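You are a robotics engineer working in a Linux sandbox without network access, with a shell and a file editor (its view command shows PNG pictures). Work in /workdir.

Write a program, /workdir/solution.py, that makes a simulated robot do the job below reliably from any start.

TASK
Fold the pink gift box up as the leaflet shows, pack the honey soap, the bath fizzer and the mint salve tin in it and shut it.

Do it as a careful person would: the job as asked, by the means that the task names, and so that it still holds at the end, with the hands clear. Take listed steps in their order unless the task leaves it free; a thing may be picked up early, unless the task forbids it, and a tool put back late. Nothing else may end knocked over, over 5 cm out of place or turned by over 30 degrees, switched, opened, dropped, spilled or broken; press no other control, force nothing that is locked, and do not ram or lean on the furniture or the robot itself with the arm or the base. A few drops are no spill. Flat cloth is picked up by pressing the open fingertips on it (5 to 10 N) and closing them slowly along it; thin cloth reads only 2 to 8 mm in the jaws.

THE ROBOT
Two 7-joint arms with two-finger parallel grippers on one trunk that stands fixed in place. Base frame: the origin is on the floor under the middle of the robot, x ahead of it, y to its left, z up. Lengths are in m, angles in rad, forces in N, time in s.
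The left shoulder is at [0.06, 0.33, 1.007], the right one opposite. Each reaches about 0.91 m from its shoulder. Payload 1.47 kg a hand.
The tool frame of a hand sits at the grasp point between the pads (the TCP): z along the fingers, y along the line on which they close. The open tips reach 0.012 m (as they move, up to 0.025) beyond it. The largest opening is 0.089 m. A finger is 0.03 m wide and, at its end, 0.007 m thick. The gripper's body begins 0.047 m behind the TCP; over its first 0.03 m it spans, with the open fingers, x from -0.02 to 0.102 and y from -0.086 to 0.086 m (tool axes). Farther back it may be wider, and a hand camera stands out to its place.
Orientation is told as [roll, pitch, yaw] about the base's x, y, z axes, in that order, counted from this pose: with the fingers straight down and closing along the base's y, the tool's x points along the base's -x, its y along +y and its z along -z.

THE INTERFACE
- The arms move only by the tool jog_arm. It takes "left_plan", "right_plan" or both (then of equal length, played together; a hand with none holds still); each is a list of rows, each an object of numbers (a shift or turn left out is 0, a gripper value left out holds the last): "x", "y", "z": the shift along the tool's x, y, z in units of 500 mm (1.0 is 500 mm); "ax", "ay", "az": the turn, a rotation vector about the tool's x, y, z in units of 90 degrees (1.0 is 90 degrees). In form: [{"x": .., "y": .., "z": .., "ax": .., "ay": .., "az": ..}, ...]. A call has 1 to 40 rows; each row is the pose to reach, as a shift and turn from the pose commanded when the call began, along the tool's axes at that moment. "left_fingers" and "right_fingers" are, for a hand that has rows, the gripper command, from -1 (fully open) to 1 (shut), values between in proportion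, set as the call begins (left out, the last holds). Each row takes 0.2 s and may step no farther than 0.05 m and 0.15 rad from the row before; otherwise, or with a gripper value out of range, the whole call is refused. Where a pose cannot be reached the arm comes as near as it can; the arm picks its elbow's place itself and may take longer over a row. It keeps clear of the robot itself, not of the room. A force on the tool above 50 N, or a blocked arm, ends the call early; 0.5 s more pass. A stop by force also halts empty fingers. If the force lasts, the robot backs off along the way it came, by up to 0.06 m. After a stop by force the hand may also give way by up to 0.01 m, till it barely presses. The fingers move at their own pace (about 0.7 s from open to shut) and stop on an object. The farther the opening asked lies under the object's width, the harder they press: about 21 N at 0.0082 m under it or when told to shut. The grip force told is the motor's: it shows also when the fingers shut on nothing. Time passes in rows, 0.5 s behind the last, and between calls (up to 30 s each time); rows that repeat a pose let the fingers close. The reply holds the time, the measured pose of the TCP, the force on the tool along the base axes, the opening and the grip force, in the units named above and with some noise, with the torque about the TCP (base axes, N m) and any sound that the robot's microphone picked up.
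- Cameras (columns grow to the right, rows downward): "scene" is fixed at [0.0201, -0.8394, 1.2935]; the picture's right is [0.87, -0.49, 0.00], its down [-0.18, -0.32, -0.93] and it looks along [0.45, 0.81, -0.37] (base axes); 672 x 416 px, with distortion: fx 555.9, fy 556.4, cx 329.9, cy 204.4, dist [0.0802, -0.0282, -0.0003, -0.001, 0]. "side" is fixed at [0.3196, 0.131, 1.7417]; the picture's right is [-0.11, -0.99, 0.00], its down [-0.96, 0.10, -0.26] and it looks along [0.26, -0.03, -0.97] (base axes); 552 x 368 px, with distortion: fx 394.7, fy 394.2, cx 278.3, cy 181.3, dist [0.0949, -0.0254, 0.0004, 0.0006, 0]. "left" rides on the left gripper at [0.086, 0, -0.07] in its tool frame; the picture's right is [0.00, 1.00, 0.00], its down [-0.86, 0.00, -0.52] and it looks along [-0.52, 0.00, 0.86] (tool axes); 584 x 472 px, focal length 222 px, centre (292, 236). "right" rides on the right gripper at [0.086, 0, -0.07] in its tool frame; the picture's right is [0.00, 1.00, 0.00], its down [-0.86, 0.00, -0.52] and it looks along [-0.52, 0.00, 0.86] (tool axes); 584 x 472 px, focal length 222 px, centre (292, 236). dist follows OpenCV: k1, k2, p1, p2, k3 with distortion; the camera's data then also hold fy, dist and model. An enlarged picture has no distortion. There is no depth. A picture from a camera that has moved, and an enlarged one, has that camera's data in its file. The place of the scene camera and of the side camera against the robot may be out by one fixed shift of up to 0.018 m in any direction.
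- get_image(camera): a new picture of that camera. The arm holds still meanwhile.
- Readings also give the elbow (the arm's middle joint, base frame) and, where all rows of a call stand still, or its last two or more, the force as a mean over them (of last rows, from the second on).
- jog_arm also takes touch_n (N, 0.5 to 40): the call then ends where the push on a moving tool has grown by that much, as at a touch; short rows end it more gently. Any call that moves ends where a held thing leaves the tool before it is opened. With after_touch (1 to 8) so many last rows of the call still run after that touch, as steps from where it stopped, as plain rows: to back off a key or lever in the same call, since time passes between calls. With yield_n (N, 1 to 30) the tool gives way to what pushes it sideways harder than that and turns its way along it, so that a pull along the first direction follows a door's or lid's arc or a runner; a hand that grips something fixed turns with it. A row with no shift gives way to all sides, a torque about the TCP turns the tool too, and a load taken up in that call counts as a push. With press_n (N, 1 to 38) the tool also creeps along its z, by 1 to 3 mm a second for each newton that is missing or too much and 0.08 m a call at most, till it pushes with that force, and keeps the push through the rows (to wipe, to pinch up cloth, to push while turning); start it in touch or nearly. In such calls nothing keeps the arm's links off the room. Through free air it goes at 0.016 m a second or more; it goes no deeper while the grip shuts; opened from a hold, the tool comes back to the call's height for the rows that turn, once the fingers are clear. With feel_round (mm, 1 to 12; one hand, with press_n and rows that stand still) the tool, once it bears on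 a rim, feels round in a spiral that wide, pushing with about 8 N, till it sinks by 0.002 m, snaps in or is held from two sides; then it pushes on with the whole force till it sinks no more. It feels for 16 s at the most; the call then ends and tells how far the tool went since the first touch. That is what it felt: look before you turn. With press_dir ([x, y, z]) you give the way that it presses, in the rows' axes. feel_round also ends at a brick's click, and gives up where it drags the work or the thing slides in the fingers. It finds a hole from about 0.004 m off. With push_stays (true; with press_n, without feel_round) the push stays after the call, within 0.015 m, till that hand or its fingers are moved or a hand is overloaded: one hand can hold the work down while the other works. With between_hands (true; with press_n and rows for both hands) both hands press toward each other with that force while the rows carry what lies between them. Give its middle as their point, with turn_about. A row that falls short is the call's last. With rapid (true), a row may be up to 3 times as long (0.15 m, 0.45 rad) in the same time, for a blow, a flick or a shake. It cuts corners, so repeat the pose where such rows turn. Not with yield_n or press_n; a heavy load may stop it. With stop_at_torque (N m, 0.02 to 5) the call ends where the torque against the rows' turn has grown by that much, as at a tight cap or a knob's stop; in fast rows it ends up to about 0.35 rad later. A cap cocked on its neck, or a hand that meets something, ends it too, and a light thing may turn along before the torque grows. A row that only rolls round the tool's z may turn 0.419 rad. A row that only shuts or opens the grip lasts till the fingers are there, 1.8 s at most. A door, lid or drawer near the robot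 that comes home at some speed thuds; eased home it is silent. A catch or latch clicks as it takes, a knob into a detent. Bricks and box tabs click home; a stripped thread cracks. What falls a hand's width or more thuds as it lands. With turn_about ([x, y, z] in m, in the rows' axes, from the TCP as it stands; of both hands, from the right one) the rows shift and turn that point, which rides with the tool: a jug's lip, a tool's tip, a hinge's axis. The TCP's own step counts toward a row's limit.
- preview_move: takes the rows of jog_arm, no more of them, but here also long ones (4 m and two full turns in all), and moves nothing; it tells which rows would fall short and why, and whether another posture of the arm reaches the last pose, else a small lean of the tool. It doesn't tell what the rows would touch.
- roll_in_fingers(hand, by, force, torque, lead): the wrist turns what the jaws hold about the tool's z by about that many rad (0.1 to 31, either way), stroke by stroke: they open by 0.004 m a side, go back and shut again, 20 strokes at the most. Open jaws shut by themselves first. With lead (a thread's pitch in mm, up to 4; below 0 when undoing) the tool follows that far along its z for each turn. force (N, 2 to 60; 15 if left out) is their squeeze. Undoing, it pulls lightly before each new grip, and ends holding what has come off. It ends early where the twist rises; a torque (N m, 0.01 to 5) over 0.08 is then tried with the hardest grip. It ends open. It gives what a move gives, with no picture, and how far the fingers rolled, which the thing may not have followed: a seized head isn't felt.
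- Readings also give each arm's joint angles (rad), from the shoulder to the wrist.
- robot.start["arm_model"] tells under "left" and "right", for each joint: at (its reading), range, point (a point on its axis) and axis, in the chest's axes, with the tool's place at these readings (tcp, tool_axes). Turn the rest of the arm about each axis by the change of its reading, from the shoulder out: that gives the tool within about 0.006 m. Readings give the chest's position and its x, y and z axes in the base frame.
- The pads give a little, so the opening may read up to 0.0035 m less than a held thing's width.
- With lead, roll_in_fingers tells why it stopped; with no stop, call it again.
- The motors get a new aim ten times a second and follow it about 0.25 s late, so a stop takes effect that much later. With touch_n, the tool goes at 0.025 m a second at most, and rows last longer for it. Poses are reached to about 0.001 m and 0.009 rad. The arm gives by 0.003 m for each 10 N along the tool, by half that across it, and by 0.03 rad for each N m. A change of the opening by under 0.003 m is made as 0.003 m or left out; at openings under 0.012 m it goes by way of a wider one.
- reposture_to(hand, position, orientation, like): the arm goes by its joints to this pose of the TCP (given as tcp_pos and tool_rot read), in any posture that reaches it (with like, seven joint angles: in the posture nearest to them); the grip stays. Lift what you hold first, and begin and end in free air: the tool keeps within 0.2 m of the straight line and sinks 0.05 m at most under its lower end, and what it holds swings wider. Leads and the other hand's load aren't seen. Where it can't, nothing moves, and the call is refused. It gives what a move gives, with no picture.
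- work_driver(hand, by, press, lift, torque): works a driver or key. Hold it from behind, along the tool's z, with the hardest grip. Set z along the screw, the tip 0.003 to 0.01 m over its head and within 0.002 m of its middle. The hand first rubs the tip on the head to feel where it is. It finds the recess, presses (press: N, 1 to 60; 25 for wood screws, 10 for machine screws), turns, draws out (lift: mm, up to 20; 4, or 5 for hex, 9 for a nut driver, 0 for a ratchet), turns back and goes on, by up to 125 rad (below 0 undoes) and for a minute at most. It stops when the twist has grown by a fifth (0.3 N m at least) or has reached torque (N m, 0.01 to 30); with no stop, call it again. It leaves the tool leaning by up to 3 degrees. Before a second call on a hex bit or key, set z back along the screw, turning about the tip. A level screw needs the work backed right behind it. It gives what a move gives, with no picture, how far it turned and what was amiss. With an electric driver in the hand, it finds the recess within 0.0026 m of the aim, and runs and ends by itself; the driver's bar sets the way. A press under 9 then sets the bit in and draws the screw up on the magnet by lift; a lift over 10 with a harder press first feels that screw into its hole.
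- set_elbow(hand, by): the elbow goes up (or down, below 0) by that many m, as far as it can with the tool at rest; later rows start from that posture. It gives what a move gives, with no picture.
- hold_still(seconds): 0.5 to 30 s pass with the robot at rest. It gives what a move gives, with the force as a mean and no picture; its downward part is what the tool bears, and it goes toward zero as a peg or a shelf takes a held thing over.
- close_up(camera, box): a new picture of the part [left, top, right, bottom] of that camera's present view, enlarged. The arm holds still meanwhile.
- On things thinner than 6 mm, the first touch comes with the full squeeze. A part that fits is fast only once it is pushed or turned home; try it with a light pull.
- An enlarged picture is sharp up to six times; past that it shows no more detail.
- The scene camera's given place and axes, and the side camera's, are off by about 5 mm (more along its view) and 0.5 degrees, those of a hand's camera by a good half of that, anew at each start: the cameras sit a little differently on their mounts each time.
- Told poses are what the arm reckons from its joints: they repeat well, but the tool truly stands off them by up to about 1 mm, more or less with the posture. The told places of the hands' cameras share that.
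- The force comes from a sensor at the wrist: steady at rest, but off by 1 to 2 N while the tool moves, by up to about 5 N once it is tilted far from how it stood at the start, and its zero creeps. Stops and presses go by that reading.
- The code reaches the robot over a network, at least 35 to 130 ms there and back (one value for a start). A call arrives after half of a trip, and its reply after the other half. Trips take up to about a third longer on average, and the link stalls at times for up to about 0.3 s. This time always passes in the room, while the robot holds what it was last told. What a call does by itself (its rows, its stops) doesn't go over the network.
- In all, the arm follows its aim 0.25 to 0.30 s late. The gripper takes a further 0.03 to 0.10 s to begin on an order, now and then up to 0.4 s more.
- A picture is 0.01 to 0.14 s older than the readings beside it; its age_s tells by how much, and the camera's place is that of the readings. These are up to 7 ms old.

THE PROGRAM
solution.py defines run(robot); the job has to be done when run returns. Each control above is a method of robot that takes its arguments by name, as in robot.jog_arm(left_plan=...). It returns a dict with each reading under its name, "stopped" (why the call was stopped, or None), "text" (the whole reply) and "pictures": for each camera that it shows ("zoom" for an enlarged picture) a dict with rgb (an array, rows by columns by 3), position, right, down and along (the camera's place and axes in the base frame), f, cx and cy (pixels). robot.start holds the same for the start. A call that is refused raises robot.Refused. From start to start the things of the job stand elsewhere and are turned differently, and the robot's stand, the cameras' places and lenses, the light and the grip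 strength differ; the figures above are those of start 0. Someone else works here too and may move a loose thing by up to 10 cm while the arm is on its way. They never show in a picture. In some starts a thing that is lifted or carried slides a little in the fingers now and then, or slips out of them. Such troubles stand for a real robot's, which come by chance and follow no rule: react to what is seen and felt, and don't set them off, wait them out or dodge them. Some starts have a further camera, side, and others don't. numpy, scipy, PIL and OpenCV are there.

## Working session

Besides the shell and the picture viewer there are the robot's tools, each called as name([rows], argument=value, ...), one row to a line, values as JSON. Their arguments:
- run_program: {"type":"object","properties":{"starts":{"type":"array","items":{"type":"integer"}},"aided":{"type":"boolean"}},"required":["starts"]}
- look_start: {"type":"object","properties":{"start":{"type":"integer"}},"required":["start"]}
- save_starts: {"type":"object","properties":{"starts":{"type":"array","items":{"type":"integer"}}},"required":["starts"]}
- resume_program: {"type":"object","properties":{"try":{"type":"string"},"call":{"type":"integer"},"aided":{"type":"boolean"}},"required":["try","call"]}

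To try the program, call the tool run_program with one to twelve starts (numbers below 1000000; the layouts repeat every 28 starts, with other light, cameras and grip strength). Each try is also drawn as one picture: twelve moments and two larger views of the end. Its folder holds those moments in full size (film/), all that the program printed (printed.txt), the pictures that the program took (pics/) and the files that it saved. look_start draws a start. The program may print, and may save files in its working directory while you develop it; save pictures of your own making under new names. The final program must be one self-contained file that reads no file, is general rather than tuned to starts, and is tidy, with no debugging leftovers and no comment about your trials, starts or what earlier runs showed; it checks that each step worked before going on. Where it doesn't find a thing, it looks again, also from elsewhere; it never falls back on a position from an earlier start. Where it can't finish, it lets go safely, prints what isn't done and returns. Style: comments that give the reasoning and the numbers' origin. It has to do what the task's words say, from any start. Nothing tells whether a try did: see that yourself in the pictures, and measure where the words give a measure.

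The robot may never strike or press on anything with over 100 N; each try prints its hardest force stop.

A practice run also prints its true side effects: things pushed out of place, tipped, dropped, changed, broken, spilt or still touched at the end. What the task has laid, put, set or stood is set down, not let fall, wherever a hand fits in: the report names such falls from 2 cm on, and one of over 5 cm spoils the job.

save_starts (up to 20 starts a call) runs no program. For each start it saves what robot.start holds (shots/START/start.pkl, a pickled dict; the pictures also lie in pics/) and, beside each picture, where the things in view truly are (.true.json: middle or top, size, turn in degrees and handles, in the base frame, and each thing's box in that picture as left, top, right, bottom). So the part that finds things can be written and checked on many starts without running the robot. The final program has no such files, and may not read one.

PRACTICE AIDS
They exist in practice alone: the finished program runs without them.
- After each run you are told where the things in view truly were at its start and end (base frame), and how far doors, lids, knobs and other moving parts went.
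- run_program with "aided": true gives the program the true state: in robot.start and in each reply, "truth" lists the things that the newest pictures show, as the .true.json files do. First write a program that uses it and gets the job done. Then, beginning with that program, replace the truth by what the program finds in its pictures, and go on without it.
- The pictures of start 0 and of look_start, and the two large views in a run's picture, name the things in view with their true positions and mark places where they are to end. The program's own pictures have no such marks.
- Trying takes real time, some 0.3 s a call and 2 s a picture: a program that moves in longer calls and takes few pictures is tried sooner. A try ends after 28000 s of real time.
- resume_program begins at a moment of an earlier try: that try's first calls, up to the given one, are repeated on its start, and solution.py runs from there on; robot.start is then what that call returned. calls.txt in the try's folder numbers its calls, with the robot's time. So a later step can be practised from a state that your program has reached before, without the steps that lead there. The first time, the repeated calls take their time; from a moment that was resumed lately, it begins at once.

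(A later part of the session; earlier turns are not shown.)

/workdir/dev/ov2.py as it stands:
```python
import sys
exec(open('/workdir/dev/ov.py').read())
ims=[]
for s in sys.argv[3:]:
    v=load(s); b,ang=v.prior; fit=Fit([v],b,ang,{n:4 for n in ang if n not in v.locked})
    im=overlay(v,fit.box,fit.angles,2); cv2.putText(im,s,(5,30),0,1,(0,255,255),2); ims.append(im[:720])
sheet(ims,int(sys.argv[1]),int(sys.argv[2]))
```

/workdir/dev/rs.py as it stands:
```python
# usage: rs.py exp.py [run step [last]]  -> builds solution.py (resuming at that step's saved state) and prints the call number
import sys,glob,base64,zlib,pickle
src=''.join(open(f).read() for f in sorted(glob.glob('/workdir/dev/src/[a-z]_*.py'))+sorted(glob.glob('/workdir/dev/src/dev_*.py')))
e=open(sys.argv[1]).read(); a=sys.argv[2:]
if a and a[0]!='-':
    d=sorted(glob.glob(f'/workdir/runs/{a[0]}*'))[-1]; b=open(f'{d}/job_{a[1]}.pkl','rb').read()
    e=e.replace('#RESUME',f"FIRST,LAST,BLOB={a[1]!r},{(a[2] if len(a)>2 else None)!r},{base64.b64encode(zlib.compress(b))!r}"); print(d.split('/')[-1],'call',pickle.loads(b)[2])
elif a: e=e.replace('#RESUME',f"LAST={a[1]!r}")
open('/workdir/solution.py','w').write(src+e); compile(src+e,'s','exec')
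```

```bash
cd /workdir && sed -n 330,660p dev/src/f_job.py
```

```text
                hand.follow(at(reach, level), step=3, rest=2)
                if push() > newtons - 1:
                    break
                reach -= (newtons - push()) / 1.8
            rep(self, hand, 'in', tip)  # DEV
            while push() > 0.3 * newtons and height() < rise:
                level += 3.3
                reach -= 3.3 * np.tan(np.arcsin((height() + MID) / length)) + np.clip((newtons - push()) / 2.5, -1.5, 1.5)
                hand.follow(at(reach, level), step=1.2, rest=1)
            if push() > 0.3 * newtons:
                rep(self, hand, 'lifted', tip)  # DEV
                self.rig.wait(3)
                return at
            rep(self, hand, 'SLIPPED', tip)  # DEV
            hand.follow(at(length + 6, height() + 3), step=4)
        raise Trouble('a panel does not lift off the table')

    def side_grip(self, side, end, angle, box=None):
        return pinch(box or self.box, {SIDE[side]: angle}, SIDE[side], (side * (HALF_X + 32), end * 20), -side * X, end * Y)

    def raise_side(self, lifter, holder, side, end):
        lifter.travel(self.box.pose((side * 120, end * 120, 160), tool(-Z, end * Y)), height=self.level + 160)
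        self.locate(lifter)
        self.hold_base(holder, -end, 34, brace=4 * side * X)
        at = self.edge_lift(lifter, vec(side * HALF_X, end * 20, 0), side * X, 49.2, 33, end * Y)
        lifter.follow(at(36, 33.5), at(55, 20), at(55, 2), step=4)
        rep(self, lifter, 'set')  # DEV
        lifter.follow(*[at(46 * cosd(a) + MID * sind(a), 49.2 * sind(a) - 8.5 - a / 7) for a in range(15, 91, 3)], step=4)
        lifter.follow(self.side_grip(side, end, 90), step=5, opening=14)
        self.clamp(lifter, 'side')
        self.leave_base(holder, -end)

    def clamp(self, hand, what):
        hand.grip(0)
        rep(self, hand, 'pinch')  # DEV
        if not 1.5 < hand.width < 12:
            raise Trouble(f'the fingers missed the {what}')

    def crease(self, hand, grip, start, angle, seconds):
        hand.follow(*[grip(a) for a in np.linspace(start, angle, 24)[1:]])
        self.rig.wait(seconds)
        rep(self, hand, 'twisted')  # DEV
        hand.follow(*[grip(a) for a in np.linspace(angle, at_rest(angle), 10)[1:]])

    def let_go(self, hand, away=75):
        hand.grip(24)
        hand.follow(backed(hand.aim, away))
        rep(self, hand, 'free')  # DEV

    def carry(self, hand, grip, goal):
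        hand.follow(*[grip(frame) for frame in between(self.box, goal)[1:]], step=15)
        self.box = goal
        rep(self, hand, 'carried')  # DEV

    def crease_side(self, hand, side, end, angle=149):
        self.crease(hand, lambda a: self.side_grip(side, end, a), 90, angle, 12)
        self.angles.update({SIDE[side]: at_rest(angle) - 2, FRONT_EAR[side]: -10 * (angle > 140), BACK_EAR[side]: -10 * (angle > 140)})

    def first_side(self):
        _, lifter, end = self.plan
        hand, holder = self.rig.hands[::1 if lifter == 'left' else -1]
        self.raise_side(hand, holder, -1, end)
        self.withdraw(holder)
        self.carry(hand, lambda f: self.side_grip(-1, end, 90, f), self.twist_place)
        if hand is self.right:
            self.crease_side(hand, -1, end, 122)
            self.let_go(hand)
            self.withdraw(hand)
            hand, end = self.left, 1
            self.take(hand, lambda: self.side_grip(-1, end, 82), 50, 'side')
            self.carry(hand, lambda f: self.side_grip(-1, end, 90, f), self.twist_place)
        self.crease_side(hand, -1, end)
        self.carry(hand, lambda f: self.side_grip(-1, end, 88, f), self.station)
        self.let_go(hand, 90)

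    def second_side(self):
        self.raise_side(self.left, self.right, 1, 1)
        self.crease_side(self.left, 1, 1)
        self.let_go(self.left, 90)
        self.locate(self.left)

    def take(self, hand, grip, opening, what, then=()):
        hand.travel(backed(grip(), 70), [grip(), *then], height=self.level + 100)
        hand.grip(opening)
        self.locate(hand)
        hand.follow(backed(grip(), 70), grip(), step=15)
        self.clamp(hand, what)

    def fold_ear(self, hand, side, end):
        ear = (BACK_EAR if end > 0 else FRONT_EAR)[side]

        def grip(angle=None):
            angles = {SIDE[side]: 88.5, ear: self.angles[ear] if angle is None else angle}
            return pinch(self.box, angles, ear, (side * (HALF_X + 21), end * (EAR_Y + 36)), -side * X, -side * end * Y)

        self.take(hand, grip, 36, 'ear', [grip(70)])
        self.crease(hand, grip, self.angles[ear], 146, 10)
        self.let_go(hand)
        self.angles[ear] = 87
        self.locate(hand, ear)

    def front_ears(self):
        self.hold_base(self.left, 1, 20, offset=100)
        for side in (1, -1):
            self.fold_ear(self.right, side, -1)

    def astride(self, inner, lean, width, x=0):
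        rot = tool(Y * sind(lean) - Z * cosd(lean), X)
        return self.box.pose((x, *inner), rot, finger(rot, Y, width))

    def front_wall(self):
        hand = self.right
        hand.travel(self.box.pose((0, -160, 140), tool(-Z, X)))
        self.left.let_up(15)
        self.hold_base(self.left, 1, 34)
        at = self.edge_lift(hand, vec(0, -130.6, 0), -Y, 53.6, 38, X)
        hand.follow(at(46, 38), at(60, 22), at(60, 2), step=4)
        rep(self, hand, 'set')  # DEV
        hand.follow(*[at(np.interp(a, (8, 30), (98, 95)) * cosd(a) - WALL, 98 * sind(a) - 11 - a / 7)
                      for a in range(8, 93, 4)], step=4)
        rep(self, hand, 'arc')  # DEV
        self.rig.wait(5)
        hand.follow(at(-10, 74), at(36, 62), at(60, 62), at(60, 110), step=12)
        rep(self, hand, 'free')  # DEV
        self.angles.update({'front': 26, 'rim': 27, 'inner': 9})

    def roll_over(self, hand):
        def spread(*steps):
            for inner, outer in steps:
                span = vec(*inner) - outer
                width, lean = np.linalg.norm(span), np.degrees(np.arctan2(span[1], span[0]))
                hand.follow(self.astride(inner, lean, width), step=3, swing=4, opening=width)
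            rep(self, hand, 'rolled', finger(hand.aim[1], Y, hand.width))  # DEV

        hand.follow(self.astride((-175, 110), 45, 50), opening=50)
        hand.follow(*[self.astride(p, 45, 50) for p in ((-175, 60), (-146, 62), (-114, 80))], step=8)
        spread(((-92, 74), (-114, 44)), ((-76, 66), (-93, 40)), ((-71, 61), (-84, 37)), ((-68, 56), (-83, 32)),
               ((-66, 51), (-83, 27)), ((-66, 47), (-83, 23)))
        self.rig.wait(8)
        spread(((-58, 50), (-83, 27)), ((-38, 46), (-83, 32)), ((-38, 32), (-83, 28)), ((-46, 20), (-83, 20)),
               ((-52, 15), (-83, 15)), ((-58, 11), (-83, 11)))
        self.rig.wait(4)
        for y, width in ((-63, 20), (-68, 15), (-73, 0), (-77, 0), (-81, 0), (-85, 0)):
            hand.follow(self.astride((y, 10), 0, max(width, 10)), step=3, opening=width, rest=3)
            if hand.width < 10.5:
                break
        rep(self, hand, 'squeezed', finger(hand.aim[1], Y, hand.width))  # DEV
        hand.press(30)
        rep(self, hand, f'clicks {self.rig.clicks}', finger(hand.aim[1], Y, hand.width))  # DEV
        hand.let_up(0)
        hand.grip(30)
        hand.let_up(60)
        hand.follow(self.astride((-78, 75), 0, 0), opening=0, rest=3)
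        hand.follow(self.astride((-78, 57), 0, 0))
        hand.press(18)
        rep(self, hand, f'clicks {self.rig.clicks}', (0, 0, tip_reach(0)))  # DEV
        hand.let_up(50)

    def roll_front(self):
        self.rig.clicks = 0
        for attempt in range(3):
            self.locate(self.right)
            self.roll_over(self.right)
            if self.rig.clicks >= 2:
                break
            self.angles.update({'front': 52, 'rim': 48, 'inner': 55})
        else:
            raise Trouble('the tabs of the front wall did not click home')
        self.angles.update({name: 90 for name in ('front', 'rim', 'inner', *SIDE.values(), *FRONT_EAR.values())})
        self.locked |= {'front', 'rim', 'inner', *SIDE.values(), *FRONT_EAR.values()}
        self.leave_base(self.left, 1)

    def back_ears(self):
        self.locate(self.right)
        self.hold_rim(self.right, 30, 12)
        for side in (1, -1):
            self.fold_ear(self.left, side, 1)
        self.right.let_up(40)

    def front_grip(self, box):
        return box.pose((0, -78.2, 20), tool(-Z, X), (0, 0, tip_reach(10)))

    def flap_grip(self, back, lid=0, angle=0, box=None):
        return pinch(box or self.box, {'back': back, 'lid': lid, 'flap': angle}, 'flap', (0, 300), -Y, X)

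    def hold_front(self):
        hand = self.right
        hand.follow(raised(self.front_grip(self.box), 80), opening=30, rest=2)
        self.locate(hand)
        hand.follow(raised(self.front_grip(self.box), 45), self.front_grip(self.box), step=15)
        self.clamp(hand, 'front wall')
        self.carry(hand, lambda f: raised(self.front_grip(f), 0.5), self.station)

    def back_wall(self):
        left, right = self.left, self.right
        self.withdraw(left)
        self.hold_front()
        flat = self.box

        def tipped(angle):
            return flat.tipped(vec(0, -83, 0), angle)

        right.follow(*[self.front_grip(tipped(a)) for a in (5, 10, 15)], swing=3)
        rep(self, right, 'tipped')  # DEV
        grip = self.flap_grip(-2, -1, 0, tipped(15))
        left.travel(backed(grip, 60), [grip], height=self.level + 130)
        left.grip(50)
        left.look()  # DEV
        left.follow(grip, step=15)
        self.clamp(left, 'flap')
        left.follow(*[backed(self.flap_grip(b, box=tipped(15)), 2) for b in range(5, 91, 5)], step=12)
        self.rig.wait(10)
        rep(self, left, 'raised')  # DEV
        left.follow(*[self.flap_grip(b, box=tipped(15)) for b in range(85, 45, -5)], step=15)
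        self.let_go(left)
        right.follow(*[self.front_grip(tipped(a)) for a in (10, 5, 0)], swing=3)
        rep(self, right, 'level')  # DEV
        self.angles.update({'back': 37, 'lid': 0})

    def view_lid(self, part):
        x = 82 * part[1] if part in WING.values() else 0
        self.left.travel(self.box.pose((x, 190, 280), upright(90)), height=self.level + 220)
        self.locate(self.left, 'back', part)

    def crease_on_lid(self, name, grip, opening, back, angle, before=None):
        """Pinch a part of the raised lid, lower the lid to back and crease the part."""
        hand, start, hung = self.left, self.angles[name], self.angles['back']
        back = min(back, hung)
        before = before or backed(grip(hung, start), 60)
        hand.travel(before, [grip(hung, start), grip(back, (start + angle) / 2)], height=self.level + 210)
        hand.grip(opening)
        hand.follow(grip(hung, start), step=15)
        self.clamp(hand, 'lid')
        hand.follow(*[grip(b, start) for b in np.linspace(hung, back, 4)[1:]], step=15)
        self.crease(hand, lambda a: grip(back, a), start, angle, 10 if angle > 130 else 6)
        self.let_go(hand)
        self.angles.update({name: at_rest(angle), 'back': min(back + 2, hung)})
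        self.view_lid(name)

    def wing_grip(self, side, slant):
        way = -Y * cosd(slant) - side * X * sind(slant)
        return lambda back, angle: pinch(self.box, {**self.angles, 'back': back, WING[side]: angle}, WING[side],
                                         (side * 114.5, 240), way, -side * X)

    def lid_parts(self):
        self.angles.update({name: self.angles.get(name, 0) for name in ('flap', *WING.values())})
        self.view_lid('flap')
        for side in (1, -1):
            if self.angles[WING[side]] < 58:
                before = backed(self.wing_grip(side, 8)(self.angles['back'], self.angles[WING[side]]), 60)
                self.crease_on_lid(WING[side], self.wing_grip(side, 18), 60, 90, 120, before)
        for side in (-1, 1) * 2:
            if self.angles[WING[side]] < 82:
                self.crease_on_lid(WING[side], self.wing_grip(side, 68), 40, 25, 150)
        for attempt in range(2):
            if self.angles['flap'] < 60:
                self.crease_on_lid('flap', lambda back, angle: self.flap_grip(back, self.angles['lid'], angle), 60, 20, 122)
        self.carry(self.right, lambda f: raised(self.front_grip(f), 0.5), self.last_place)
        self.right.grip(30)
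        self.right.shift(100 * Z)
        self.locate(self.right)

    def lid_hand(self, spot, lean, width=OPEN):
        rot = tool(-Y * sind(lean) - Z * cosd(lean), X)
        return self.box.pose((0, *spot), rot, finger(rot, -Y, width))

    def on_lid(self, ajar, gap=0):
        lean = min(40, ajar + 7)
        reach = (OPEN * cosd(lean) - MID - gap) / cosd(ajar) if ajar <= 33 else np.interp(ajar, (33, 80), (73, 95))
        clear = MID + 6.3 * max(0, sind(ajar - lean))
        return self.lid_hand((HALF_Y - reach * cosd(ajar) + clear * sind(ajar),
                              MID + WALL + reach * sind(ajar) + clear * cosd(ajar)), lean)

    def tucker(self, y, z):
        rot = tool(Y * sind(55) - Z * cosd(55), X)
        return self.box.pose((0, y, z), rot, (0, 6.3 * np.sign(rot[2, 1]), tip_reach(0)))

    def shut_lid(self):
        left, right = self.left, self.right
        right.travel(self.box.pose((0, -90, 150), tool(-Z, X)))
        self.locate(right)
        right.sweep(self.tucker(-130, 110), opening=0)
        right.follow(self.tucker(-100, 45), self.tucker(-84, 40), step=12)
        left.travel(self.lid_hand((325, 150), 40, 0), height=self.level + 240)
        left.follow(self.lid_hand((325, 25), 40, 0), opening=0)
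        for width, angles in ((0, range(8, 33, 4)), (OPEN, range(48, 89, 4))):
            left.grip(width)
            left.follow(*[self.lid_hand((HALF_Y + 5 + r * cosd(a), MID + r * sind(a)), 40, width)
                          for a in angles for r in [np.interp(a, (32, 65, 88), (185, 178, 145))]], step=12)
            rep(self, left, 'arc')  # DEV
        rep(self, left, 'upright')  # DEV
        left.follow(*[self.on_lid(a, 5) for a in (80, 75, 70, 60, 55, 50, 45, 40, 35, 32, 27, 22)], step=6)
        rep(self, left, 'ajar')  # DEV
        right.follow(self.tucker(-105, 45), self.tucker(-108, 88), self.tucker(-88, 89), step=10)
        self.box = Frame(self.box.point((0, 5, 0)), self.box.yaw)
        right.follow(self.tucker(-80, 86), self.tucker(-72, 83), self.tucker(-63, 80), step=3)
        rep(self, right, 'pushed')  # DEV
        for ajar, y, z in ((19, -63, 72), (16, -64, 66), (13, -67, 65), (10, -70, 65)):
            left.follow(self.on_lid(ajar), step=3)
            right.follow(self.tucker(y, z), step=3)
            rep(self, right, f'down {ajar} L{left.force}')  # DEV
        right.follow(self.tucker(-100, 70), self.tucker(-140, 110), step=10)
        for ajar in (6, 2, 0):
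            left.follow(self.on_lid(ajar, 1), step=2)
            rep(self, left, f'home {ajar}')  # DEV
        self.rig.wait(5)
        left.let_up(10)
        left.shift(120 * Z)
        rep(self, left, 'up')  # DEV
        self.angles.update({'back': 90, 'lid': 90, 'flap': 90})
        self.withdraw(right)
        self.over_box(left, 0, 220)
        self.locate(left)
        self.withdraw(left)

    def calibrate_both(self):
        for hand in self.rig.hands:
            self.calibrate(hand)

    def steps(self):
        return [self.survey, self.feel_table, self.make_room, self.drag, self.calibrate_both, self.first_side,
                self.second_side, self.front_ears, self.front_wall, self.roll_front, self.back_ears, self.back_wall,
                self.lid_parts, self.pack, self.shut_lid]
```

```bash
cd /workdir && cat runs/050_start13/log.txt | cut -c1-330; echo ------; cat runs/050_start12/log.txt | cut -c1-130
```

```text
== survey 0 0.0
8 see4 l 683 0.97 err 2.9,-0.4,0.1 
== feel_table 8 20.2
11 see5 l 223 0.93 err 2.8,-2.1,0.2 
level 741.1489241876051 edge 426.0
== make_room 15 37.0
plan [575.  200.  741.1] 19.6447571869829 right -1
20 see6 honey 565,7 h94 l0 1.09 err -1,6,-1
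23 grasp r -175,-276,31 F-0,0,-0 w46.1  box=635,327,742,19,0 
27 down r -270,-461,31 F-0,-0,1 w46.1  stopped in row 5 (right hand):
== drag 31 61.1
33 see7 l 207 0.88 err 3.6,-2.6,0.1 
40 see8 l 262 0.90 err 2.3,-3.1,0.0 
47 see9 l 266 0.92 err 2.1,-2.9,0.2 
== calibrate_both 47 86.8
53 see12 l 633 0.94 err 2.3,-0.0,0.2 
mount [-0.3  0.6 -2.2 -0.  -0.1 -0. ]
REFUSED it found no way there; nothing moved
STOP time: 103.5
left_tcp_pos: [0.4298, 0.4304, 1.0011]
left_tool_rot: [0.002, 0.003, -3.138]
left_contact_force: [0.1, 0.0, 0.0]
left_moment: [0.0, 0.02, 0.01]
left_width: 0.0889
left_grasp_force: 0.0
left_joint angles: [-0.187, -0.314, -0.072, 2.262, -0.021, 1.19, -0.243]
left_elbow: [0.0189, 0.326, 1. [ 0.7  1.1  0.3  0.4 -0.3  1.6 -0.6]
TROUBLE calibrate_both the right hand was stopped (out of reach)
------
== survey 0 0.0
8 see4 l 683 0.92 err -0.6,1.5,0.3 
== feel_table 8 19.9
11 see5 l 210 0.97 err -0.9,-1.2,0.3 
level 739.8067941270076 edge 322.0
== make_room 15 37.0
plan [515.  100.  739.8] -35.02957994613686 left 1
20 see6 honey 516,-67 h318 l0 1.05 err 3,5,-1
23 grasp r 84,-260,30 F-0,-0,0 w46.0  box=598,195,742,-35,0 
27 down r 179,-356,30 F-0,-0,0 w46.0  stopped in row 6 (right hand):
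34 see7 mint  659,-64 h30 l0 1.06 err -3,5,0
37 grasp r 200,-175,30 F-0,0,0 w46.0  
41 down r 219,-176,30 F0,0,0 w46.0  stopped in row 5 (right hand):
== drag 45 84.2
47 see8 l 158 0.73 err -4.0,-2.1,0.9 
54 see9 l 175 0.74 err -3.2,-2.2,0.8 
61 see10 l 176 0.73 err -3.3,-2.3,0.7 
== calibrate_both 61 108.6
67 see13 l 594 0.93 err -1.9,-0.1,0.3 
mount [-0.7 -0.9  3.   0.  -0.  -0. ]
75 see16 r 545 0.95 err -1.2,2.3,0.2 
mount [ 2.8 -0.4  1.9  0.   0.3  0.1]
== first_side 77 135.1
79 see17 l 196 0.94 err -1.0,0.6,0.4 
86 hold r -2,-46,21 F2,1,32 w90.4  box=521,104,741,-35,0 
88 see18 l 118 0.72 err -1.0,1.3,0.5 
93 in l -132,20,0 F-12,1,7 w42.8  
104 lifted l -114,20,37 F-12,0,6 w42.8 LS=48 box=522,103,741,-35,0 
106 set l -123,20,29 F-1,-1,4 w40.5 LS=15 
109 pinch l -85,19,58 F3,0,-0 w3.2 LS=88 
ALARM stopped in row 2 (right hand): the held thing left the tool;
115 carried l -87,20,58 F0,-0,0 w3.2 LS=88 box=516,150,742,0,0 
117 twisted l -37,19,33 F4,-1,1 w3.2 LS=146 LFE=-23 LBE=-24 box=518,151,741,0,0 
119 carried l -89,20,58 F0,1,0 w2.8 LS=88 LFE=-10 LBE=-10 box=515,101,742,0,0 
121 free l -93,21,148 F0,1,-1 w23.9  box=516,101,742,0,0 
== second_side 121 228.6
124 see19 l 186 0.91 err -0.1,-0.7,0.0 
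128 hold r 2,-46,22 F-4,-0,34 w89.7  box=516,101,741,0,0 
130 see20 l 113 0.88 err 0.1,0.2,0.1 
136 in l 132,22,5 F13,0,-1 w42.3 RS=5 box=515,102,741,1,0 
145 lifted l 115,23,37 F10,2,5 w42.1 RS=48 
147 set l 125,20,29 F0,1,3 w40.0 RS=15 
150 pinch l 86,19,58 F-2,-0,2 w3.2 RS=88 
154 twisted l 38,20,32 F-3,3,8 w3.2 RS=147 RFE=-24 RBE=-25 box=516,103,741,1,0 
157 free l 87,20,147 F0,1,-0 w23.9 RS=87 RFE=-11 RBE=-11 box=517,105,742,0,0 
158 see21 l 162 0.94 err -0.2,-1.9,0.2 
== front_ears 158 307.4
163 hold l 0,106,21 F-1,1,20 w89.2  box=517,105,741,0,0 
166 see22 r 88 0.91 err -0.2,2.2,0.2 
168 pinch r 94,-114,48 F1,-0,2 w2.8 RS=88 LS=87 
170 twisted r 68,-51,48 F0,-4,3 w2.8 RFE=146 
173 free r 53,-80,123 F-1,-0,0 w23.9 RFE=87 
174 see23 r 151 0.83 err -1.2,1.8,0.4 
177 see24 r 114 0.72 err -1.3,1.7,-0.0 
179 pinch r -93,-114,47 F2,0,0 w2.8 LS=88 box=517,105,742,0,0 
181 twisted r -68,-49,47 F1,1,0 w3.2 LFE=146 box=516,105,742,0,0 
184 free r -54,-80,123 F-0,-0,0 w23.9 LFE=87 
185 see25 r 120 0.84 err -0.5,2.3,0.1 
== front_wall 185 375.9
193 hold l 1,46,20 F-2,-1,35 w89.7  box=516,105,741,0,0 
195 see26 r 105 0.80 err -0.6,2.4,0.3 
201 in r 1,-183,2 F-3,-12,4 w42.3  box=516,106,741,0,0 
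212 lifted r 2,-163,40 F-2,-11,7 w42.3 WT=22 IW=28 box=517,109,741,0,0 
214 set r 1,-173,29 F-1,-1,4 w40.0 WT=2 IW=7 box=518,109,741,0,0 
216 arc r 0,-61,100 F-1,-2,3 w40.5 FW=53 WT=52 IW=32 
218 free r 1,-174,135 F-1,0,0 w40.0 FW=23 WT=24 IW=14 
== roll_front 218 443.6
219 see27 r 100 0.87 err -0.3,1.6,0.0 IW~8(14)
227 rolled r 2,-66,55 F-3,-4,12 w33.1 RFE=90 LFE=91 FW=90 WT=69 IW=26 
ALARM stopped in row 4 (right hand): the held thing left the tool;
ALARM stopped in row 2 (right hand): the held thing left the tool;
236 rolled r 1,-57,14 F-1,-1,6 w26.5 RS=90 LS=90 WT=98 IW=57 
241 squeezed r 1,-75,14 F0,2,5 w9.2 LS=89 LFE=90 WT=71 IW=110 box=518,108,741,-1,0 
242 clicks 2 r 2,-74,11 F-10,-6,29 w9.7 WT=81 IW=99 
248 clicks 2 r 0,-76,53 F-8,-4,18 w0.0 WT=88 IW=91 
ALARM stopped in row 1 (left hand): the held thing left the tool; 
== back_ears 252 508.0
253 see28 r 85 0.79 err -1.3,1.8,0.1 
255 rim r 31,-77,55 F-3,-1,12 w0.0  box=515,109,741,-1,0 
258 see29 l 145 0.87 err 0.4,-0.4,0.5 
260 pinch l 94,114,47 F0,1,-0 w3.2 RBE=-9 box=515,110,742,-1,0 
262 twisted l 67,48,47 F0,-1,-0 w2.8 RS=89 RBE=146 FW=89 box=516,111,742,-1,0 
265 free l 54,80,123 F0,1,-0 w23.9 RBE=87 box=517,111,742,-1,0 
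266 see30 l 253 0.76 err -0.1,0.0,0.3 
269 see31 l 172 0.83 err -1.5,1.5,0.3 
271 pinch l -94,114,46 F2,-0,0 w2.8  box=516,111,742,-1,0 
273 twisted l -67,47,47 F2,-2,-1 w2.8 LBE=146 box=515,113,742,-1,0 
276 free l -54,80,122 F0,1,-0 w23.9 LBE=87 box=515,112,742,0,0 
277 see32 l 176 0.73 err -1.6,0.1,0.3 
== back_wall 278 575.8
282 see33 r 94 0.74 err -1.3,1.4,0.1 
284 pinch r 0,-78,46 F-0,0,0 w9.7  box=514,110,742,-1,0 
285 carried r 0,-78,46 F-0,0,0 w9.7 IW=92 box=517,99,742,0,0 
286 tipped r 0,-90,45 F-0,0,0 w9.7 BW=-2 box=517,96,762,0,14 
292 pinch l 0,313,95 F1,3,1 w2.8  box=516,96,762,0,14 
294 raised l -0,12,281 F-0,1,-0 w3.2 LID=9 FL=-2 box=517,96,764,0,16 
297 free l -0,210,331 F1,2,0 w23.9 BW=39 FL=-0 box=517,96,762,0,14 
298 level r 1,-78,46 F-1,0,0 w9.7 BW=37 box=518,99,742,0,0 
== lid_parts 298 622.2
300 see35 l 174 0.98 err 0.0,2.5,0.3 
305 pinch l 122,226,111 F0,1,-1 w2.8 LID=-0 box=518,100,742,0,0 
308 twisted l 62,205,139 F-0,1,1 w3.2 LID=2 RW=119 box=517,99,742,0,0 
311 free l 104,248,201 F1,2,-0 w23.9 RW=69 
314 see36 l 224 0.93 err -0.5,0.9,0.3 
319 pinch l -122,230,106 F-0,3,2 w2.8 LID=-0 
322 twisted l -62,210,134 F1,2,-0 w3.2 LID=1 LW=119 
325 free l -104,255,195 F0,2,0 w23.9 LW=69 
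328 see37 l 272 0.97 err 0.5,1.7,0.6 
333 pinch l -102,191,138 F-0,1,1 w3.2 LID=-1 
336 twisted l -35,222,96 F2,-3,-3 w3.2 LW=148 box=516,99,742,0,0 
339 free l -82,208,196 F0,1,0 w23.9 LW=88 box=517,99,742,0,0 
342 see38 l 310 0.98 err 0.8,0.9,0.4 
347 pinch l 101,212,118 F1,-1,-1 w3.2 LID=-2 box=518,99,742,-1,0 
350 twisted l 36,224,97 F1,5,6 w3.2 LID=3 RW=146 box=517,99,743,0,1 
353 free l 81,209,196 F0,0,0 w23.9 LID=-2 RW=87 box=517,99,742,0,0 
356 see39 l 253 0.96 err -0.5,0.8,0.2 
361 pinch l -0,301,104 F1,3,1 w2.8  
364 twisted l 0,240,94 F-1,-4,0 w3.2 LID=-0 FL=121 box=518,100,742,0,0 
367 free l -0,273,183 F-0,1,-0 w23.9 LID=-2 FL=71 box=517,99,742,0,0 
370 see40 l 205 0.91 err -0.0,-3.3,0.3 FL~66(71)
371 carried r 1,-78,46 F-0,0,0 w9.7 BW=21 
374 see41 r 74 0.76 err -1.2,1.6,0.1 FL~66(71)
== pack 374 795.9
378 see42 honey 541,-195 h45 l0 1.02 err 3,5,1
381 grasp r 27,-296,30 F-0,0,0 w46.0 IW=91 box=517,99,741,0,0 
387 down r -36,0,34 F-0,0,0 w46.0  stopped in row 5 (right hand):
393 see43 mint  674,-75 h30 l0 1.04 err -0,2,0
397 see44 mint  673,-75 h30 l0 1.04 err -1,2,0
400 grasp r 158,-175,30 F-1,1,0 w46.5  
406 down r 36,31,33 F-1,1,1 w46.5  stopped in row 6 (right hand):
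412 see45 bath  420,-229 h30 l0 1.01 err 2,2,0
415 grasp r -94,-330,30 F-1,0,0 w48.8  
421 down r 35,-26,33 F-0,0,0 w48.8  stopped in row 6 (right hand):
== shut_lid 423 871.8
425 see46 r 102 0.76 err -1.9,1.6,0.2 FL~66(71)
432 arc l 0,259,118 F0,2,0 w0.0 LID=-0 
434 arc l -0,133,126 F0,3,0 w88.3 LBE=89 BW=83 LID=8 
434 upright l -0,133,126 F0,3,0 w88.3  
435 ajar l 1,56,70 F0,3,1 w88.8 RBE=90 LBE=90 BW=90 LID=66 box=517,98,741,0,0 
437 pushed r 0,-87,89 F0,-2,1 w0.0 BW=88 LID=70 FL=115 
439 down 19 L[0.3 2.7 1.3] r -0,-87,81 F-1,-2,1 w0.0 BW=85 LID=75 FL=113 
441 down 16 L[0.8 2.6 1.3] r 0,-88,75 F-1,-2,0 w0.0 LID=77 box=517,99,741,0,0 
443 down 13 L[0.  2.1 3.4] r -0,-91,74 F-1,-1,-1 w0.0 LID=79 FL=108 box=518,99,741,0,0 
445 down 10 L[0.7 2.  3.7] r -0,-94,73 F-1,-2,-1 w0.0 LID=81 FL=101 box=518,100,741,0,0 
447 home 6 l 1,43,63 F0,1,2 w88.8 BW=88 LID=86 FL=92 
448 home 2 l 0,42,60 F-0,1,2 w88.8 LID=90 FL=90 
449 home 0 l -0,41,58 F0,1,2 w88.8 LID=91 FL=88 
452 up l -0,42,189 F0,1,-0 w88.3  
456 see47 l 281 0.96 err -0.7,0.5,0.3 LBE~87(90)
DONE 
```

```bash
cd /workdir && for s in 0 1; do echo "#### $s"; grep -E "see|SLIP|REFUSED|STOP|plan|level |clicks|==|home 0|twisted" runs/050_start$s/log.txt | cut -c1-100 | grep -v "^==" ; done; ls runs/050_start12 | head -80 | tr '\n' ' '
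```

```text
#### 0
8 see4 l 614 0.92 err 0.3,-1.2,0.1 
11 see5 l 169 0.91 err 0.8,0.3,-0.1 
level 740.6648254300245 edge 426.0
plan [555.  100.  740.7] 177.0243742840263 left -1
20 see6 honey 613,-167 h26 l0 1.05 err 5,1,-1
34 see7 mint  494,53 h30 l0 1.09 err 2,0,0
47 see8 l 170 0.92 err 1.9,2.0,-0.2 
54 see9 l 272 0.96 err 0.9,2.1,0.2 
61 see10 l 280 0.98 err 0.9,2.0,0.1 
67 see13 l 632 0.94 err 0.9,-0.6,0.1 
75 see16 r 552 0.95 err -0.2,-0.7,-0.1 
79 see17 l 183 0.90 err 1.5,0.7,0.0 
85 see18 l 139 0.97 err 0.8,0.7,0.2 
113 twisted l -36,-21,32 F2,-0,3 w3.5 LS=146 LFE=-22 LBE=-22 box=518,146,741,0,0 
120 see19 l 173 0.98 err 1.7,0.1,0.3 
126 see20 l 110 0.89 err 1.2,-0.6,-0.4 
150 twisted l 38,20,32 F-2,-0,5 w3.5 RS=146 RFE=-23 RBE=-24 box=517,100,741,0,0 
154 see21 l 132 0.96 err 1.4,-1.4,-0.1 
162 see22 r 99 0.85 err 0.5,-1.5,-0.2 
166 twisted r 66,-46,48 F-2,3,-0 w2.9 RFE=146 
170 see23 r 170 0.73 err -0.2,-1.3,-0.0 
173 see24 r 108 0.69 err -1.0,-2.6,-0.2 
177 twisted r -68,-45,48 F3,6,-2 w2.9 LFE=146 box=517,99,741,0,0 
181 see25 r 166 0.80 err -1.2,-1.7,-0.3 
192 see26 r 141 0.81 err 0.3,-1.6,-0.3 
217 see27 r 144 0.85 err -0.0,-2.5,-0.6 FW~25(22) WT~27(30)
240 clicks 2 r 2,-73,2 F-7,4,29 w9.3 FW=90 WT=81 IW=100 
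246 clicks 2 r 1,-76,51 F-6,-4,18 w0.0 FW=90 WT=88 IW=91 box=517,100,741,-1,0 
250 see28 r 123 0.97 err -0.5,-1.5,-0.3 
255 see29 l 141 0.88 err -0.2,-2.0,-0.2 
259 twisted l 69,55,48 F3,9,0 w2.9 RBE=146 box=513,107,742,-2,0 
263 see30 l 254 0.84 err 1.8,-1.2,-0.0 
266 see31 l 149 0.80 err 0.7,0.6,-0.1 
270 twisted l -68,48,47 F0,1,-0 w2.9 LBE=146 FW=89 box=511,110,742,-1,0 
274 see32 l 184 0.82 err 1.0,-0.6,-0.1 
279 see33 r 104 0.74 err -0.0,-1.6,-0.4 
295 level r 0,-78,45 F0,0,-0 w9.6 BW=37 box=515,101,742,0,0 
297 see35 l 155 0.95 err 1.2,0.6,0.0 
305 twisted l 63,207,138 F0,0,0 w3.2 RW=120 box=516,101,742,0,0 
311 see36 l 213 0.94 err 0.4,-0.4,-0.0 
319 twisted l -62,209,136 F0,0,0 w3.2 LW=119 
325 see37 l 271 0.97 err 0.9,0.1,0.2 
333 twisted l -35,222,96 F-0,-1,0 w3.2 LID=1 LW=148 
339 see38 l 315 1.00 err 1.6,0.5,0.3 
347 twisted l 35,224,96 F2,4,2 w3.2 LID=2 RW=147 
353 see39 l 320 0.98 err 0.8,0.2,-0.1 
361 twisted l 0,241,93 F1,-2,-1 w3.2 FL=121 box=515,102,742,0,0 
367 see40 l 206 0.93 err 0.6,-2.9,-0.0 FL~66(70)
371 see41 r 103 0.84 err -0.4,-1.7,0.0 FL~66(70)
375 see42 honey 678,-244 h45 l0 0.95 err 4,4,-1
390 see43 mint  503,-283 h30 l0 1.17 err -2,-1,0
394 see44 mint  503,-283 h30 l0 1.16 err -2,-1,0
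409 see45 bath  827,31 h30 l45 1.16 err -1,-2,0
423 see46 bath  715,-196 h30 l0 1.13 err -0,-2,0
427 see47 bath  715,-196 h30 l0 1.13 err -0,-2,0
440 see48 r 124 0.87 err -0.5,-1.5,-0.0 FL~66(70)
464 home 0 l -0,42,58 F0,2,2 w88.7 LID=92 FL=87 
471 see49 l 206 0.86 err 0.3,-1.2,0.7 LID~90(92) FL~90(87)
#### 1
8 see4 l 648 0.87 err 1.6,1.1,0.2 
11 see5 l 232 0.91 err -1.2,-3.6,-0.0 
level 740.3647953419852 edge 322.0
plan [515.  100.  740.4] 47.60343669801324 right -1
19 see6 l 228 0.90 err 0.3,-5.3,0.0 
26 see7 l 217 0.90 err 1.0,-4.7,0.1 
33 see8 l 214 0.88 err 0.9,-5.7,-0.0 
39 see11 l 594 0.92 err 0.8,-1.2,-0.1 
47 see14 r 570 0.92 err 0.7,-0.8,-0.2 
51 see15 r 189 0.90 err 1.4,-1.6,-0.2 
60 see16 r 115 0.94 err 0.9,-0.5,-0.2 
89 twisted r -55,-20,50 F0,-3,-0 w2.9 LS=121 box=518,150,742,0,0 
97 see17 l 156 0.92 err 1.3,-1.3,-0.2 
102 twisted l -37,20,33 F2,-1,5 w3.2 LS=146 LFE=-24 LBE=-24 box=516,150,741,0,0 
109 see18 l 198 0.98 err 1.8,-0.8,0.1 
115 see19 l 124 0.91 err 0.8,-0.9,-0.1 
138 twisted l 39,22,32 F-1,0,4 w3.2 RS=147 RFE=-25 RBE=-25 box=517,103,741,0,0 
142 see20 l 195 0.95 err 0.3,-2.5,-0.2 
150 see21 r 98 0.86 err 1.2,-1.4,-0.2 
154 twisted r 65,-45,48 F-3,4,0 w2.9 RFE=146 box=518,103,741,0,0 
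158 see22 r 170 0.79 err 0.0,-0.2,0.0 
161 see23 r 130 0.66 err 0.2,-1.0,-0.3 
165 twisted r -68,-46,47 F1,5,-2 w2.9 LFE=146 box=518,103,741,0,0 
169 see24 r 130 0.82 err 1.1,-0.8,-0.1 
179 see25 r 142 0.77 err 1.6,-0.5,-0.3 
204 see26 r 131 0.85 err 1.0,-1.7,-0.2 WT~26(18) IW~8(19)
227 clicks 2 r 0,-73,10 F-13,-6,30 w9.3 WT=81 IW=99 
233 clicks 2 r -0,-77,52 F-8,-5,18 w0.0 WT=86 IW=93 
238 see27 r 118 0.98 err 0.6,-1.0,0.1 WT~90(86) IW~90(93)
243 see28 l 133 0.87 err 0.7,-1.7,-0.2 WT~90(86) IW~90(93)
247 twisted l 68,49,47 F1,2,-0 w3.2 RS=89 RBE=145 box=518,112,742,1,0 
251 see29 l 229 0.80 err 0.5,-0.7,-0.3 RBE~30(86) WT~90(86) IW~90(93)
254 see30 l 149 0.78 err 0.9,-0.7,-0.0 WT~90(86) IW~90(93)
258 twisted l -68,49,47 F0,-0,-0 w2.9 LS=89 LBE=146 box=518,113,742,2,0 
262 see31 l 123 0.80 err -0.4,-0.7,-0.1 LBE~30(87) RBE~30(86) WT~90(86) IW~90(93)
267 see32 r 79 0.75 err -0.4,-1.1,-0.3 LBE~30(87) RBE~30(86) WT~90(86) IW~90(93)
283 level r 1,-78,46 F-0,0,0 w9.6 BW=37 box=516,99,742,0,0 
285 see34 l 143 0.90 err 0.7,1.4,-0.1 LBE~30(87) RBE~30(86) WT~90(87) IW~90(94)
293 twisted l 63,207,137 F-0,-1,-0 w3.2 LID=1 RW=119 box=516,100,742,0,0 
299 see35 l 264 0.97 err 1.0,0.4,-0.2 LBE~30(87) RBE~30(86) WT~90(87) IW~90(94)
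307 twisted l -62,210,134 F-1,0,-0 w3.2 LID=0 LW=120 box=516,99,742,0,0 
313 see36 l 269 0.99 err 1.1,0.9,0.2 LBE~30(87) RBE~30(86) WT~90(87) IW~90(94)
321 twisted l -35,222,96 F-1,-2,-0 w3.2 LW=148 box=515,100,742,1,0 
327 see37 l 287 0.96 err 0.9,0.0,0.2 LBE~30(87) RBE~30(86) WT~90(87) IW~90(94)
335 twisted l 35,223,96 F1,0,-0 w3.2 LID=1 RW=147 
341 see38 l 329 0.96 err 0.0,1.1,-0.2 LBE~30(87) RBE~30(86) WT~90(87) IW~90(94)
349 twisted l 0,241,93 F-0,-3,-1 w2.9 FL=121 
355 see39 l 185 0.89 err 0.5,-4.1,0.0 LBE~30(87) RBE~30(86) WT~90(87) IW~90(94) FL~65(71)
359 see40 r 98 0.77 err -0.5,-0.7,-0.1 LBE~30(87) RBE~30(86) WT~90(87) IW~90(93) FL~65(71)
363 see41 honey 467,-256 h358 l0 1.07 err 3,0,0
378 see42 mint  558,-334 h30 l0 1.15 err 0,-1,0
393 see43 bath  591,-233 h30 l0 1.10 err 1,-1,0
406 see44 r 121 0.81 err -0.3,-1.4,0.2 LBE~30(87) RBE~30(86) WT~90(87) IW~90(93) FL~65(71)
430 home 0 l 0,41,59 F-1,0,1 w88.7 LID=92 FL=88 
437 see45 l 191 0.63 err -0.0,-0.9,0.2 LBE~30(89) WT~90(87) IW~90(93)
calls.txt f004.pkl f005.pkl f008.pkl f009.pkl f010.pkl f013.pkl f016.pkl f017.pkl f018.pkl f019.pkl f020.pkl f021.pkl f022.pkl f023.pkl f024.pkl f025.pkl f026.pkl f027.pkl f028.pkl f029.pkl f030.pkl f031.pkl f032.pkl f033.pkl f035.pkl f036.pkl f037.pkl f038.pkl f039.pkl f040.pkl f041.pkl f046.pkl f047.pkl film film.png job_back_ears.pkl job_back_wall.pkl job_calibrate_both.pkl job_drag.pkl job_feel_table.pkl job_first_side.pkl job_front_ears.pkl job_front_wall.pkl job_lid_parts.pkl job_make_room.pkl job_pack.pkl job_roll_front.pkl job_second_side.pkl job_shut_lid.pkl job_survey.pkl log.txt pics printed.txt solution.py v001.pkl v002.pkl v003.pkl v004.pkl v005.pkl v006.pkl v007.pkl v008.pkl v009.pkl v010.pkl v011.pkl v012.pkl v013.pkl v014.pkl v015.pkl v016.pkl v017.pkl v018.pkl v019.pkl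 v020.pkl v021.pkl v022.pkl v023.pkl v024.pkl v025.pkl 
```

```bash
cd /workdir && ls; ls shots | tr '\n' ' '; ls dev | tr '\n' ' '; cat runs/050_start12/printed.txt | tail -30 | cut -c1-250
```

```text
__pycache__
dev
pics
runs
shots
solution.py
start0
0 1 10 11 12 13 14 15 16 17 18 19 2 20 21 22 23 24 25 26 27 3 4 5 6 7 8 9 bak blank.png e1.py e10.py e11.py e12.py e2.py e3.py e4.py e5.py e6.py e7.py e8.py e9.py exp.py geo.py grip.png kin.py leaf.png lib0.py m2.py mk.sh mont.py o1.py o10.py o2.py o3.py o4.py o5.py o6.py o7.py o8.py o9.py off.py offv.py ov.py ov2.py pf.py rs.py scenes0.png scenes1.png sides.png src survey.py t.png vis.py DONE 
```

```bash
cd /workdir && cat dev/ov.py; python3 dev/ov.py 3 560 050_start1:29 050_start1:31 050_start1:22 050_start12:30 050_start1:45 050_start12:47
```

```text
# ov.py cols width run:idx ...   overlay of saved fits
import sys
exec(open('/workdir/dev/offv.py').read().replace("class FakeRobot","print=_print\nclass FakeRobot"))
def load(spec):
    r,i=spec.split(':'); d=sorted(glob.glob(f'/workdir/runs/{r}*'))[-1]
    o,yaw,ang,mount,cast,po,pyaw,pang,locked=pickle.load(open(f'{d}/f{int(i):03d}.pkl','rb'))
    tag,h,pic,st=pickle.load(open(f'{d}/v{int(i):03d}.pkl','rb'))
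    rig=Rig(FakeRobot(st)); hand=getattr(rig,h); hand.mount,hand.cast=mount,cast
    v=View(hand,pic); v.rgb=pic['rgb']; v.fit=Frame(o,yaw),ang; v.prior=Frame(po,pyaw),pang; v.locked=locked; v.rig=rig; v.spec=spec
    return v
if sys.argv[0].endswith('ov.py'):
    ims=[]
    for s in sys.argv[3:]:
        v=load(s); im=overlay(v,*v.fit); cv2.putText(im,s,(5,20),0,.7,(0,255,255),2); ims.append(im)
    sheet(ims,int(sys.argv[1]),int(sys.argv[2]))Traceback (most recent call last):
  File "/workdir/dev/ov.py", line 14, in <module>
    v=load(s); im=overlay(v,*v.fit); cv2.putText(im,s,(5,20),0,.7,(0,255,255),2); ims.append(im)
  File "/workdir/dev/ov.py", line 6, in load
    o,yaw,ang,mount,cast,po,pyaw,pang,locked=pickle.load(open(f'{d}/f{int(i):03d}.pkl','rb'))
                                                         ~~~~^^^^^^^^^^^^^^^^^^^^^^^^^^^^^^^
FileNotFoundError: [Errno 2] No such file or directory: '/workdir/runs/050_start13/f029.pkl'
```

View /workdir/dev/t.png

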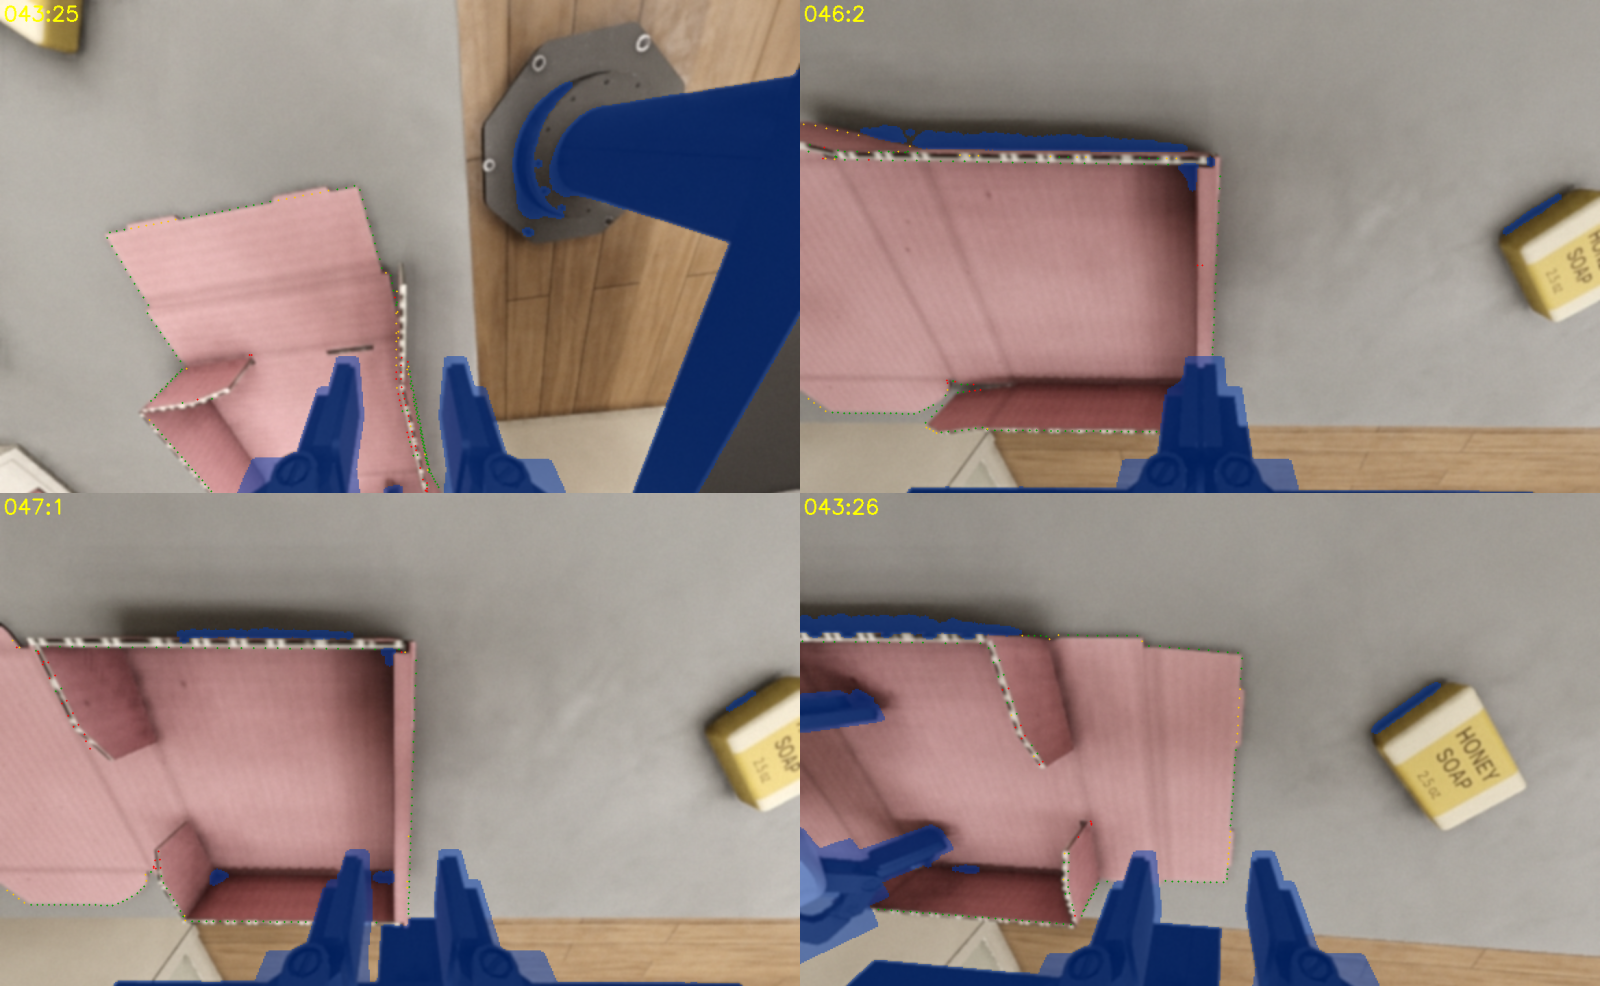

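```bash
cd /workdir && sed -i "s|d=sorted(glob.glob(f'/workdir/runs/{r}\*'))\[-1\]|d=(glob.glob(f'/workdir/runs/{r}') or sorted(glob.glob(f'/workdir/runs/{r}*')))[-1]|" dev/ov.py dev/o8.py dev/ov2.py; sed -i "s|d=sorted(glob.glob(f'/workdir/runs/{a\[0\]}\*'))\[-1\]|d=(glob.glob(f'/workdir/runs/{a[0]}') or sorted(glob.glob(f'/workdir/runs/{a[0]}*')))[-1]|" dev/rs.py; cat dev/offv.py dev/o8.py; python3 dev/ov.py 3 560 050_start1:29 050_start1:31 050_start1:22 050_start12:30 050_start1:45 050_start12:47
```

```text
exec(open('/workdir/dev/off.py').read())
import time
class FakeRobot:
    def __init__(s,st): s.start=st
def views_of(files,rig=None):
    out=[]
    for f in files:
        tag,h,pic,st=pickle.load(open(f,'rb'))
        if rig is None: rig=Rig(FakeRobot(st))
        rig.state=dict(st); v=View(getattr(rig,h),pic); v.rgb=pic['rgb']; v.tag=tag; v.state=dict(st); out.append(v)
    return rig,out
def overlay(v,box,ang,scale=1):
    im=cv2.resize(cv2.cvtColor(v.rgb,cv2.COLOR_RGB2BGR),None,fx=scale,fy=scale); m=cv2.resize(np.uint8(~v.clear),None,fx=scale,fy=scale)>0
    im[m]=(im[m]*.5+np.array([90,30,0])).astype(np.uint8)
    i,n,p=v.outline(box,ang)
    if len(i):
        d=v.steps(p,n,3)
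        for q,e in zip(p,d): cv2.circle(im,(int((q[0]+.5)*scale),int((q[1]+.5)*scale)),1,(0,160,0) if abs(e)<1.2 else (0,0,255) if np.isnan(e) else (0,200,255),-1)
    return im
def sheet(ims,cols,w=None):
    if w: ims=[cv2.resize(i,(w,int(w*i.shape[0]/i.shape[1])),interpolation=cv2.INTER_AREA) for i in ims]
    while len(ims)%cols: ims.append(np.zeros_like(ims[0]))
    cv2.imwrite('/workdir/dev/t.png',np.vstack([np.hstack(ims[i:i+cols]) for i in range(0,len(ims),cols)]))
def err(a,b): return np.r_[a.origin-b.origin,(a.yaw-b.yaw+180)%360-180]
import sys
exec(open('/workdir/dev/ov.py').read())
specs=[]
for a in sys.argv[1:]:
    if ':' in a: specs.append(a)
    else: specs+=[f"{a}:{int(f[-7:-4])}" for f in sorted(glob.glob(f'/workdir/runs/{a}*/f*.pkl'))]
for s in specs:
    v=load(s); b,ang=v.prior
    if not ang: continue
    fit=Fit([v],b,ang,{n:4 for n in ang if n not in v.locked}); T=truth(v.rig)
    tr={SHORT[n]:T[n]['now'] for n in SHORT if n in T}
    print(s,v.hand.name[0],fit.matched,f'{fit.share:.2f}',err(fit.box,true_frame(v.rig))[[0,1,3]],'was',err(v.fit[0],true_frame(v.rig))[[0,1,3]],fit.spread[[0,1,3]],' '.join(f"{MINE[n]}~{a:.0f}({tr[MINE[n]]:.0f})" for n,a in fit.angles.items() if MINE[n] in tr and abs(a-tr[MINE[n]])>2))
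```

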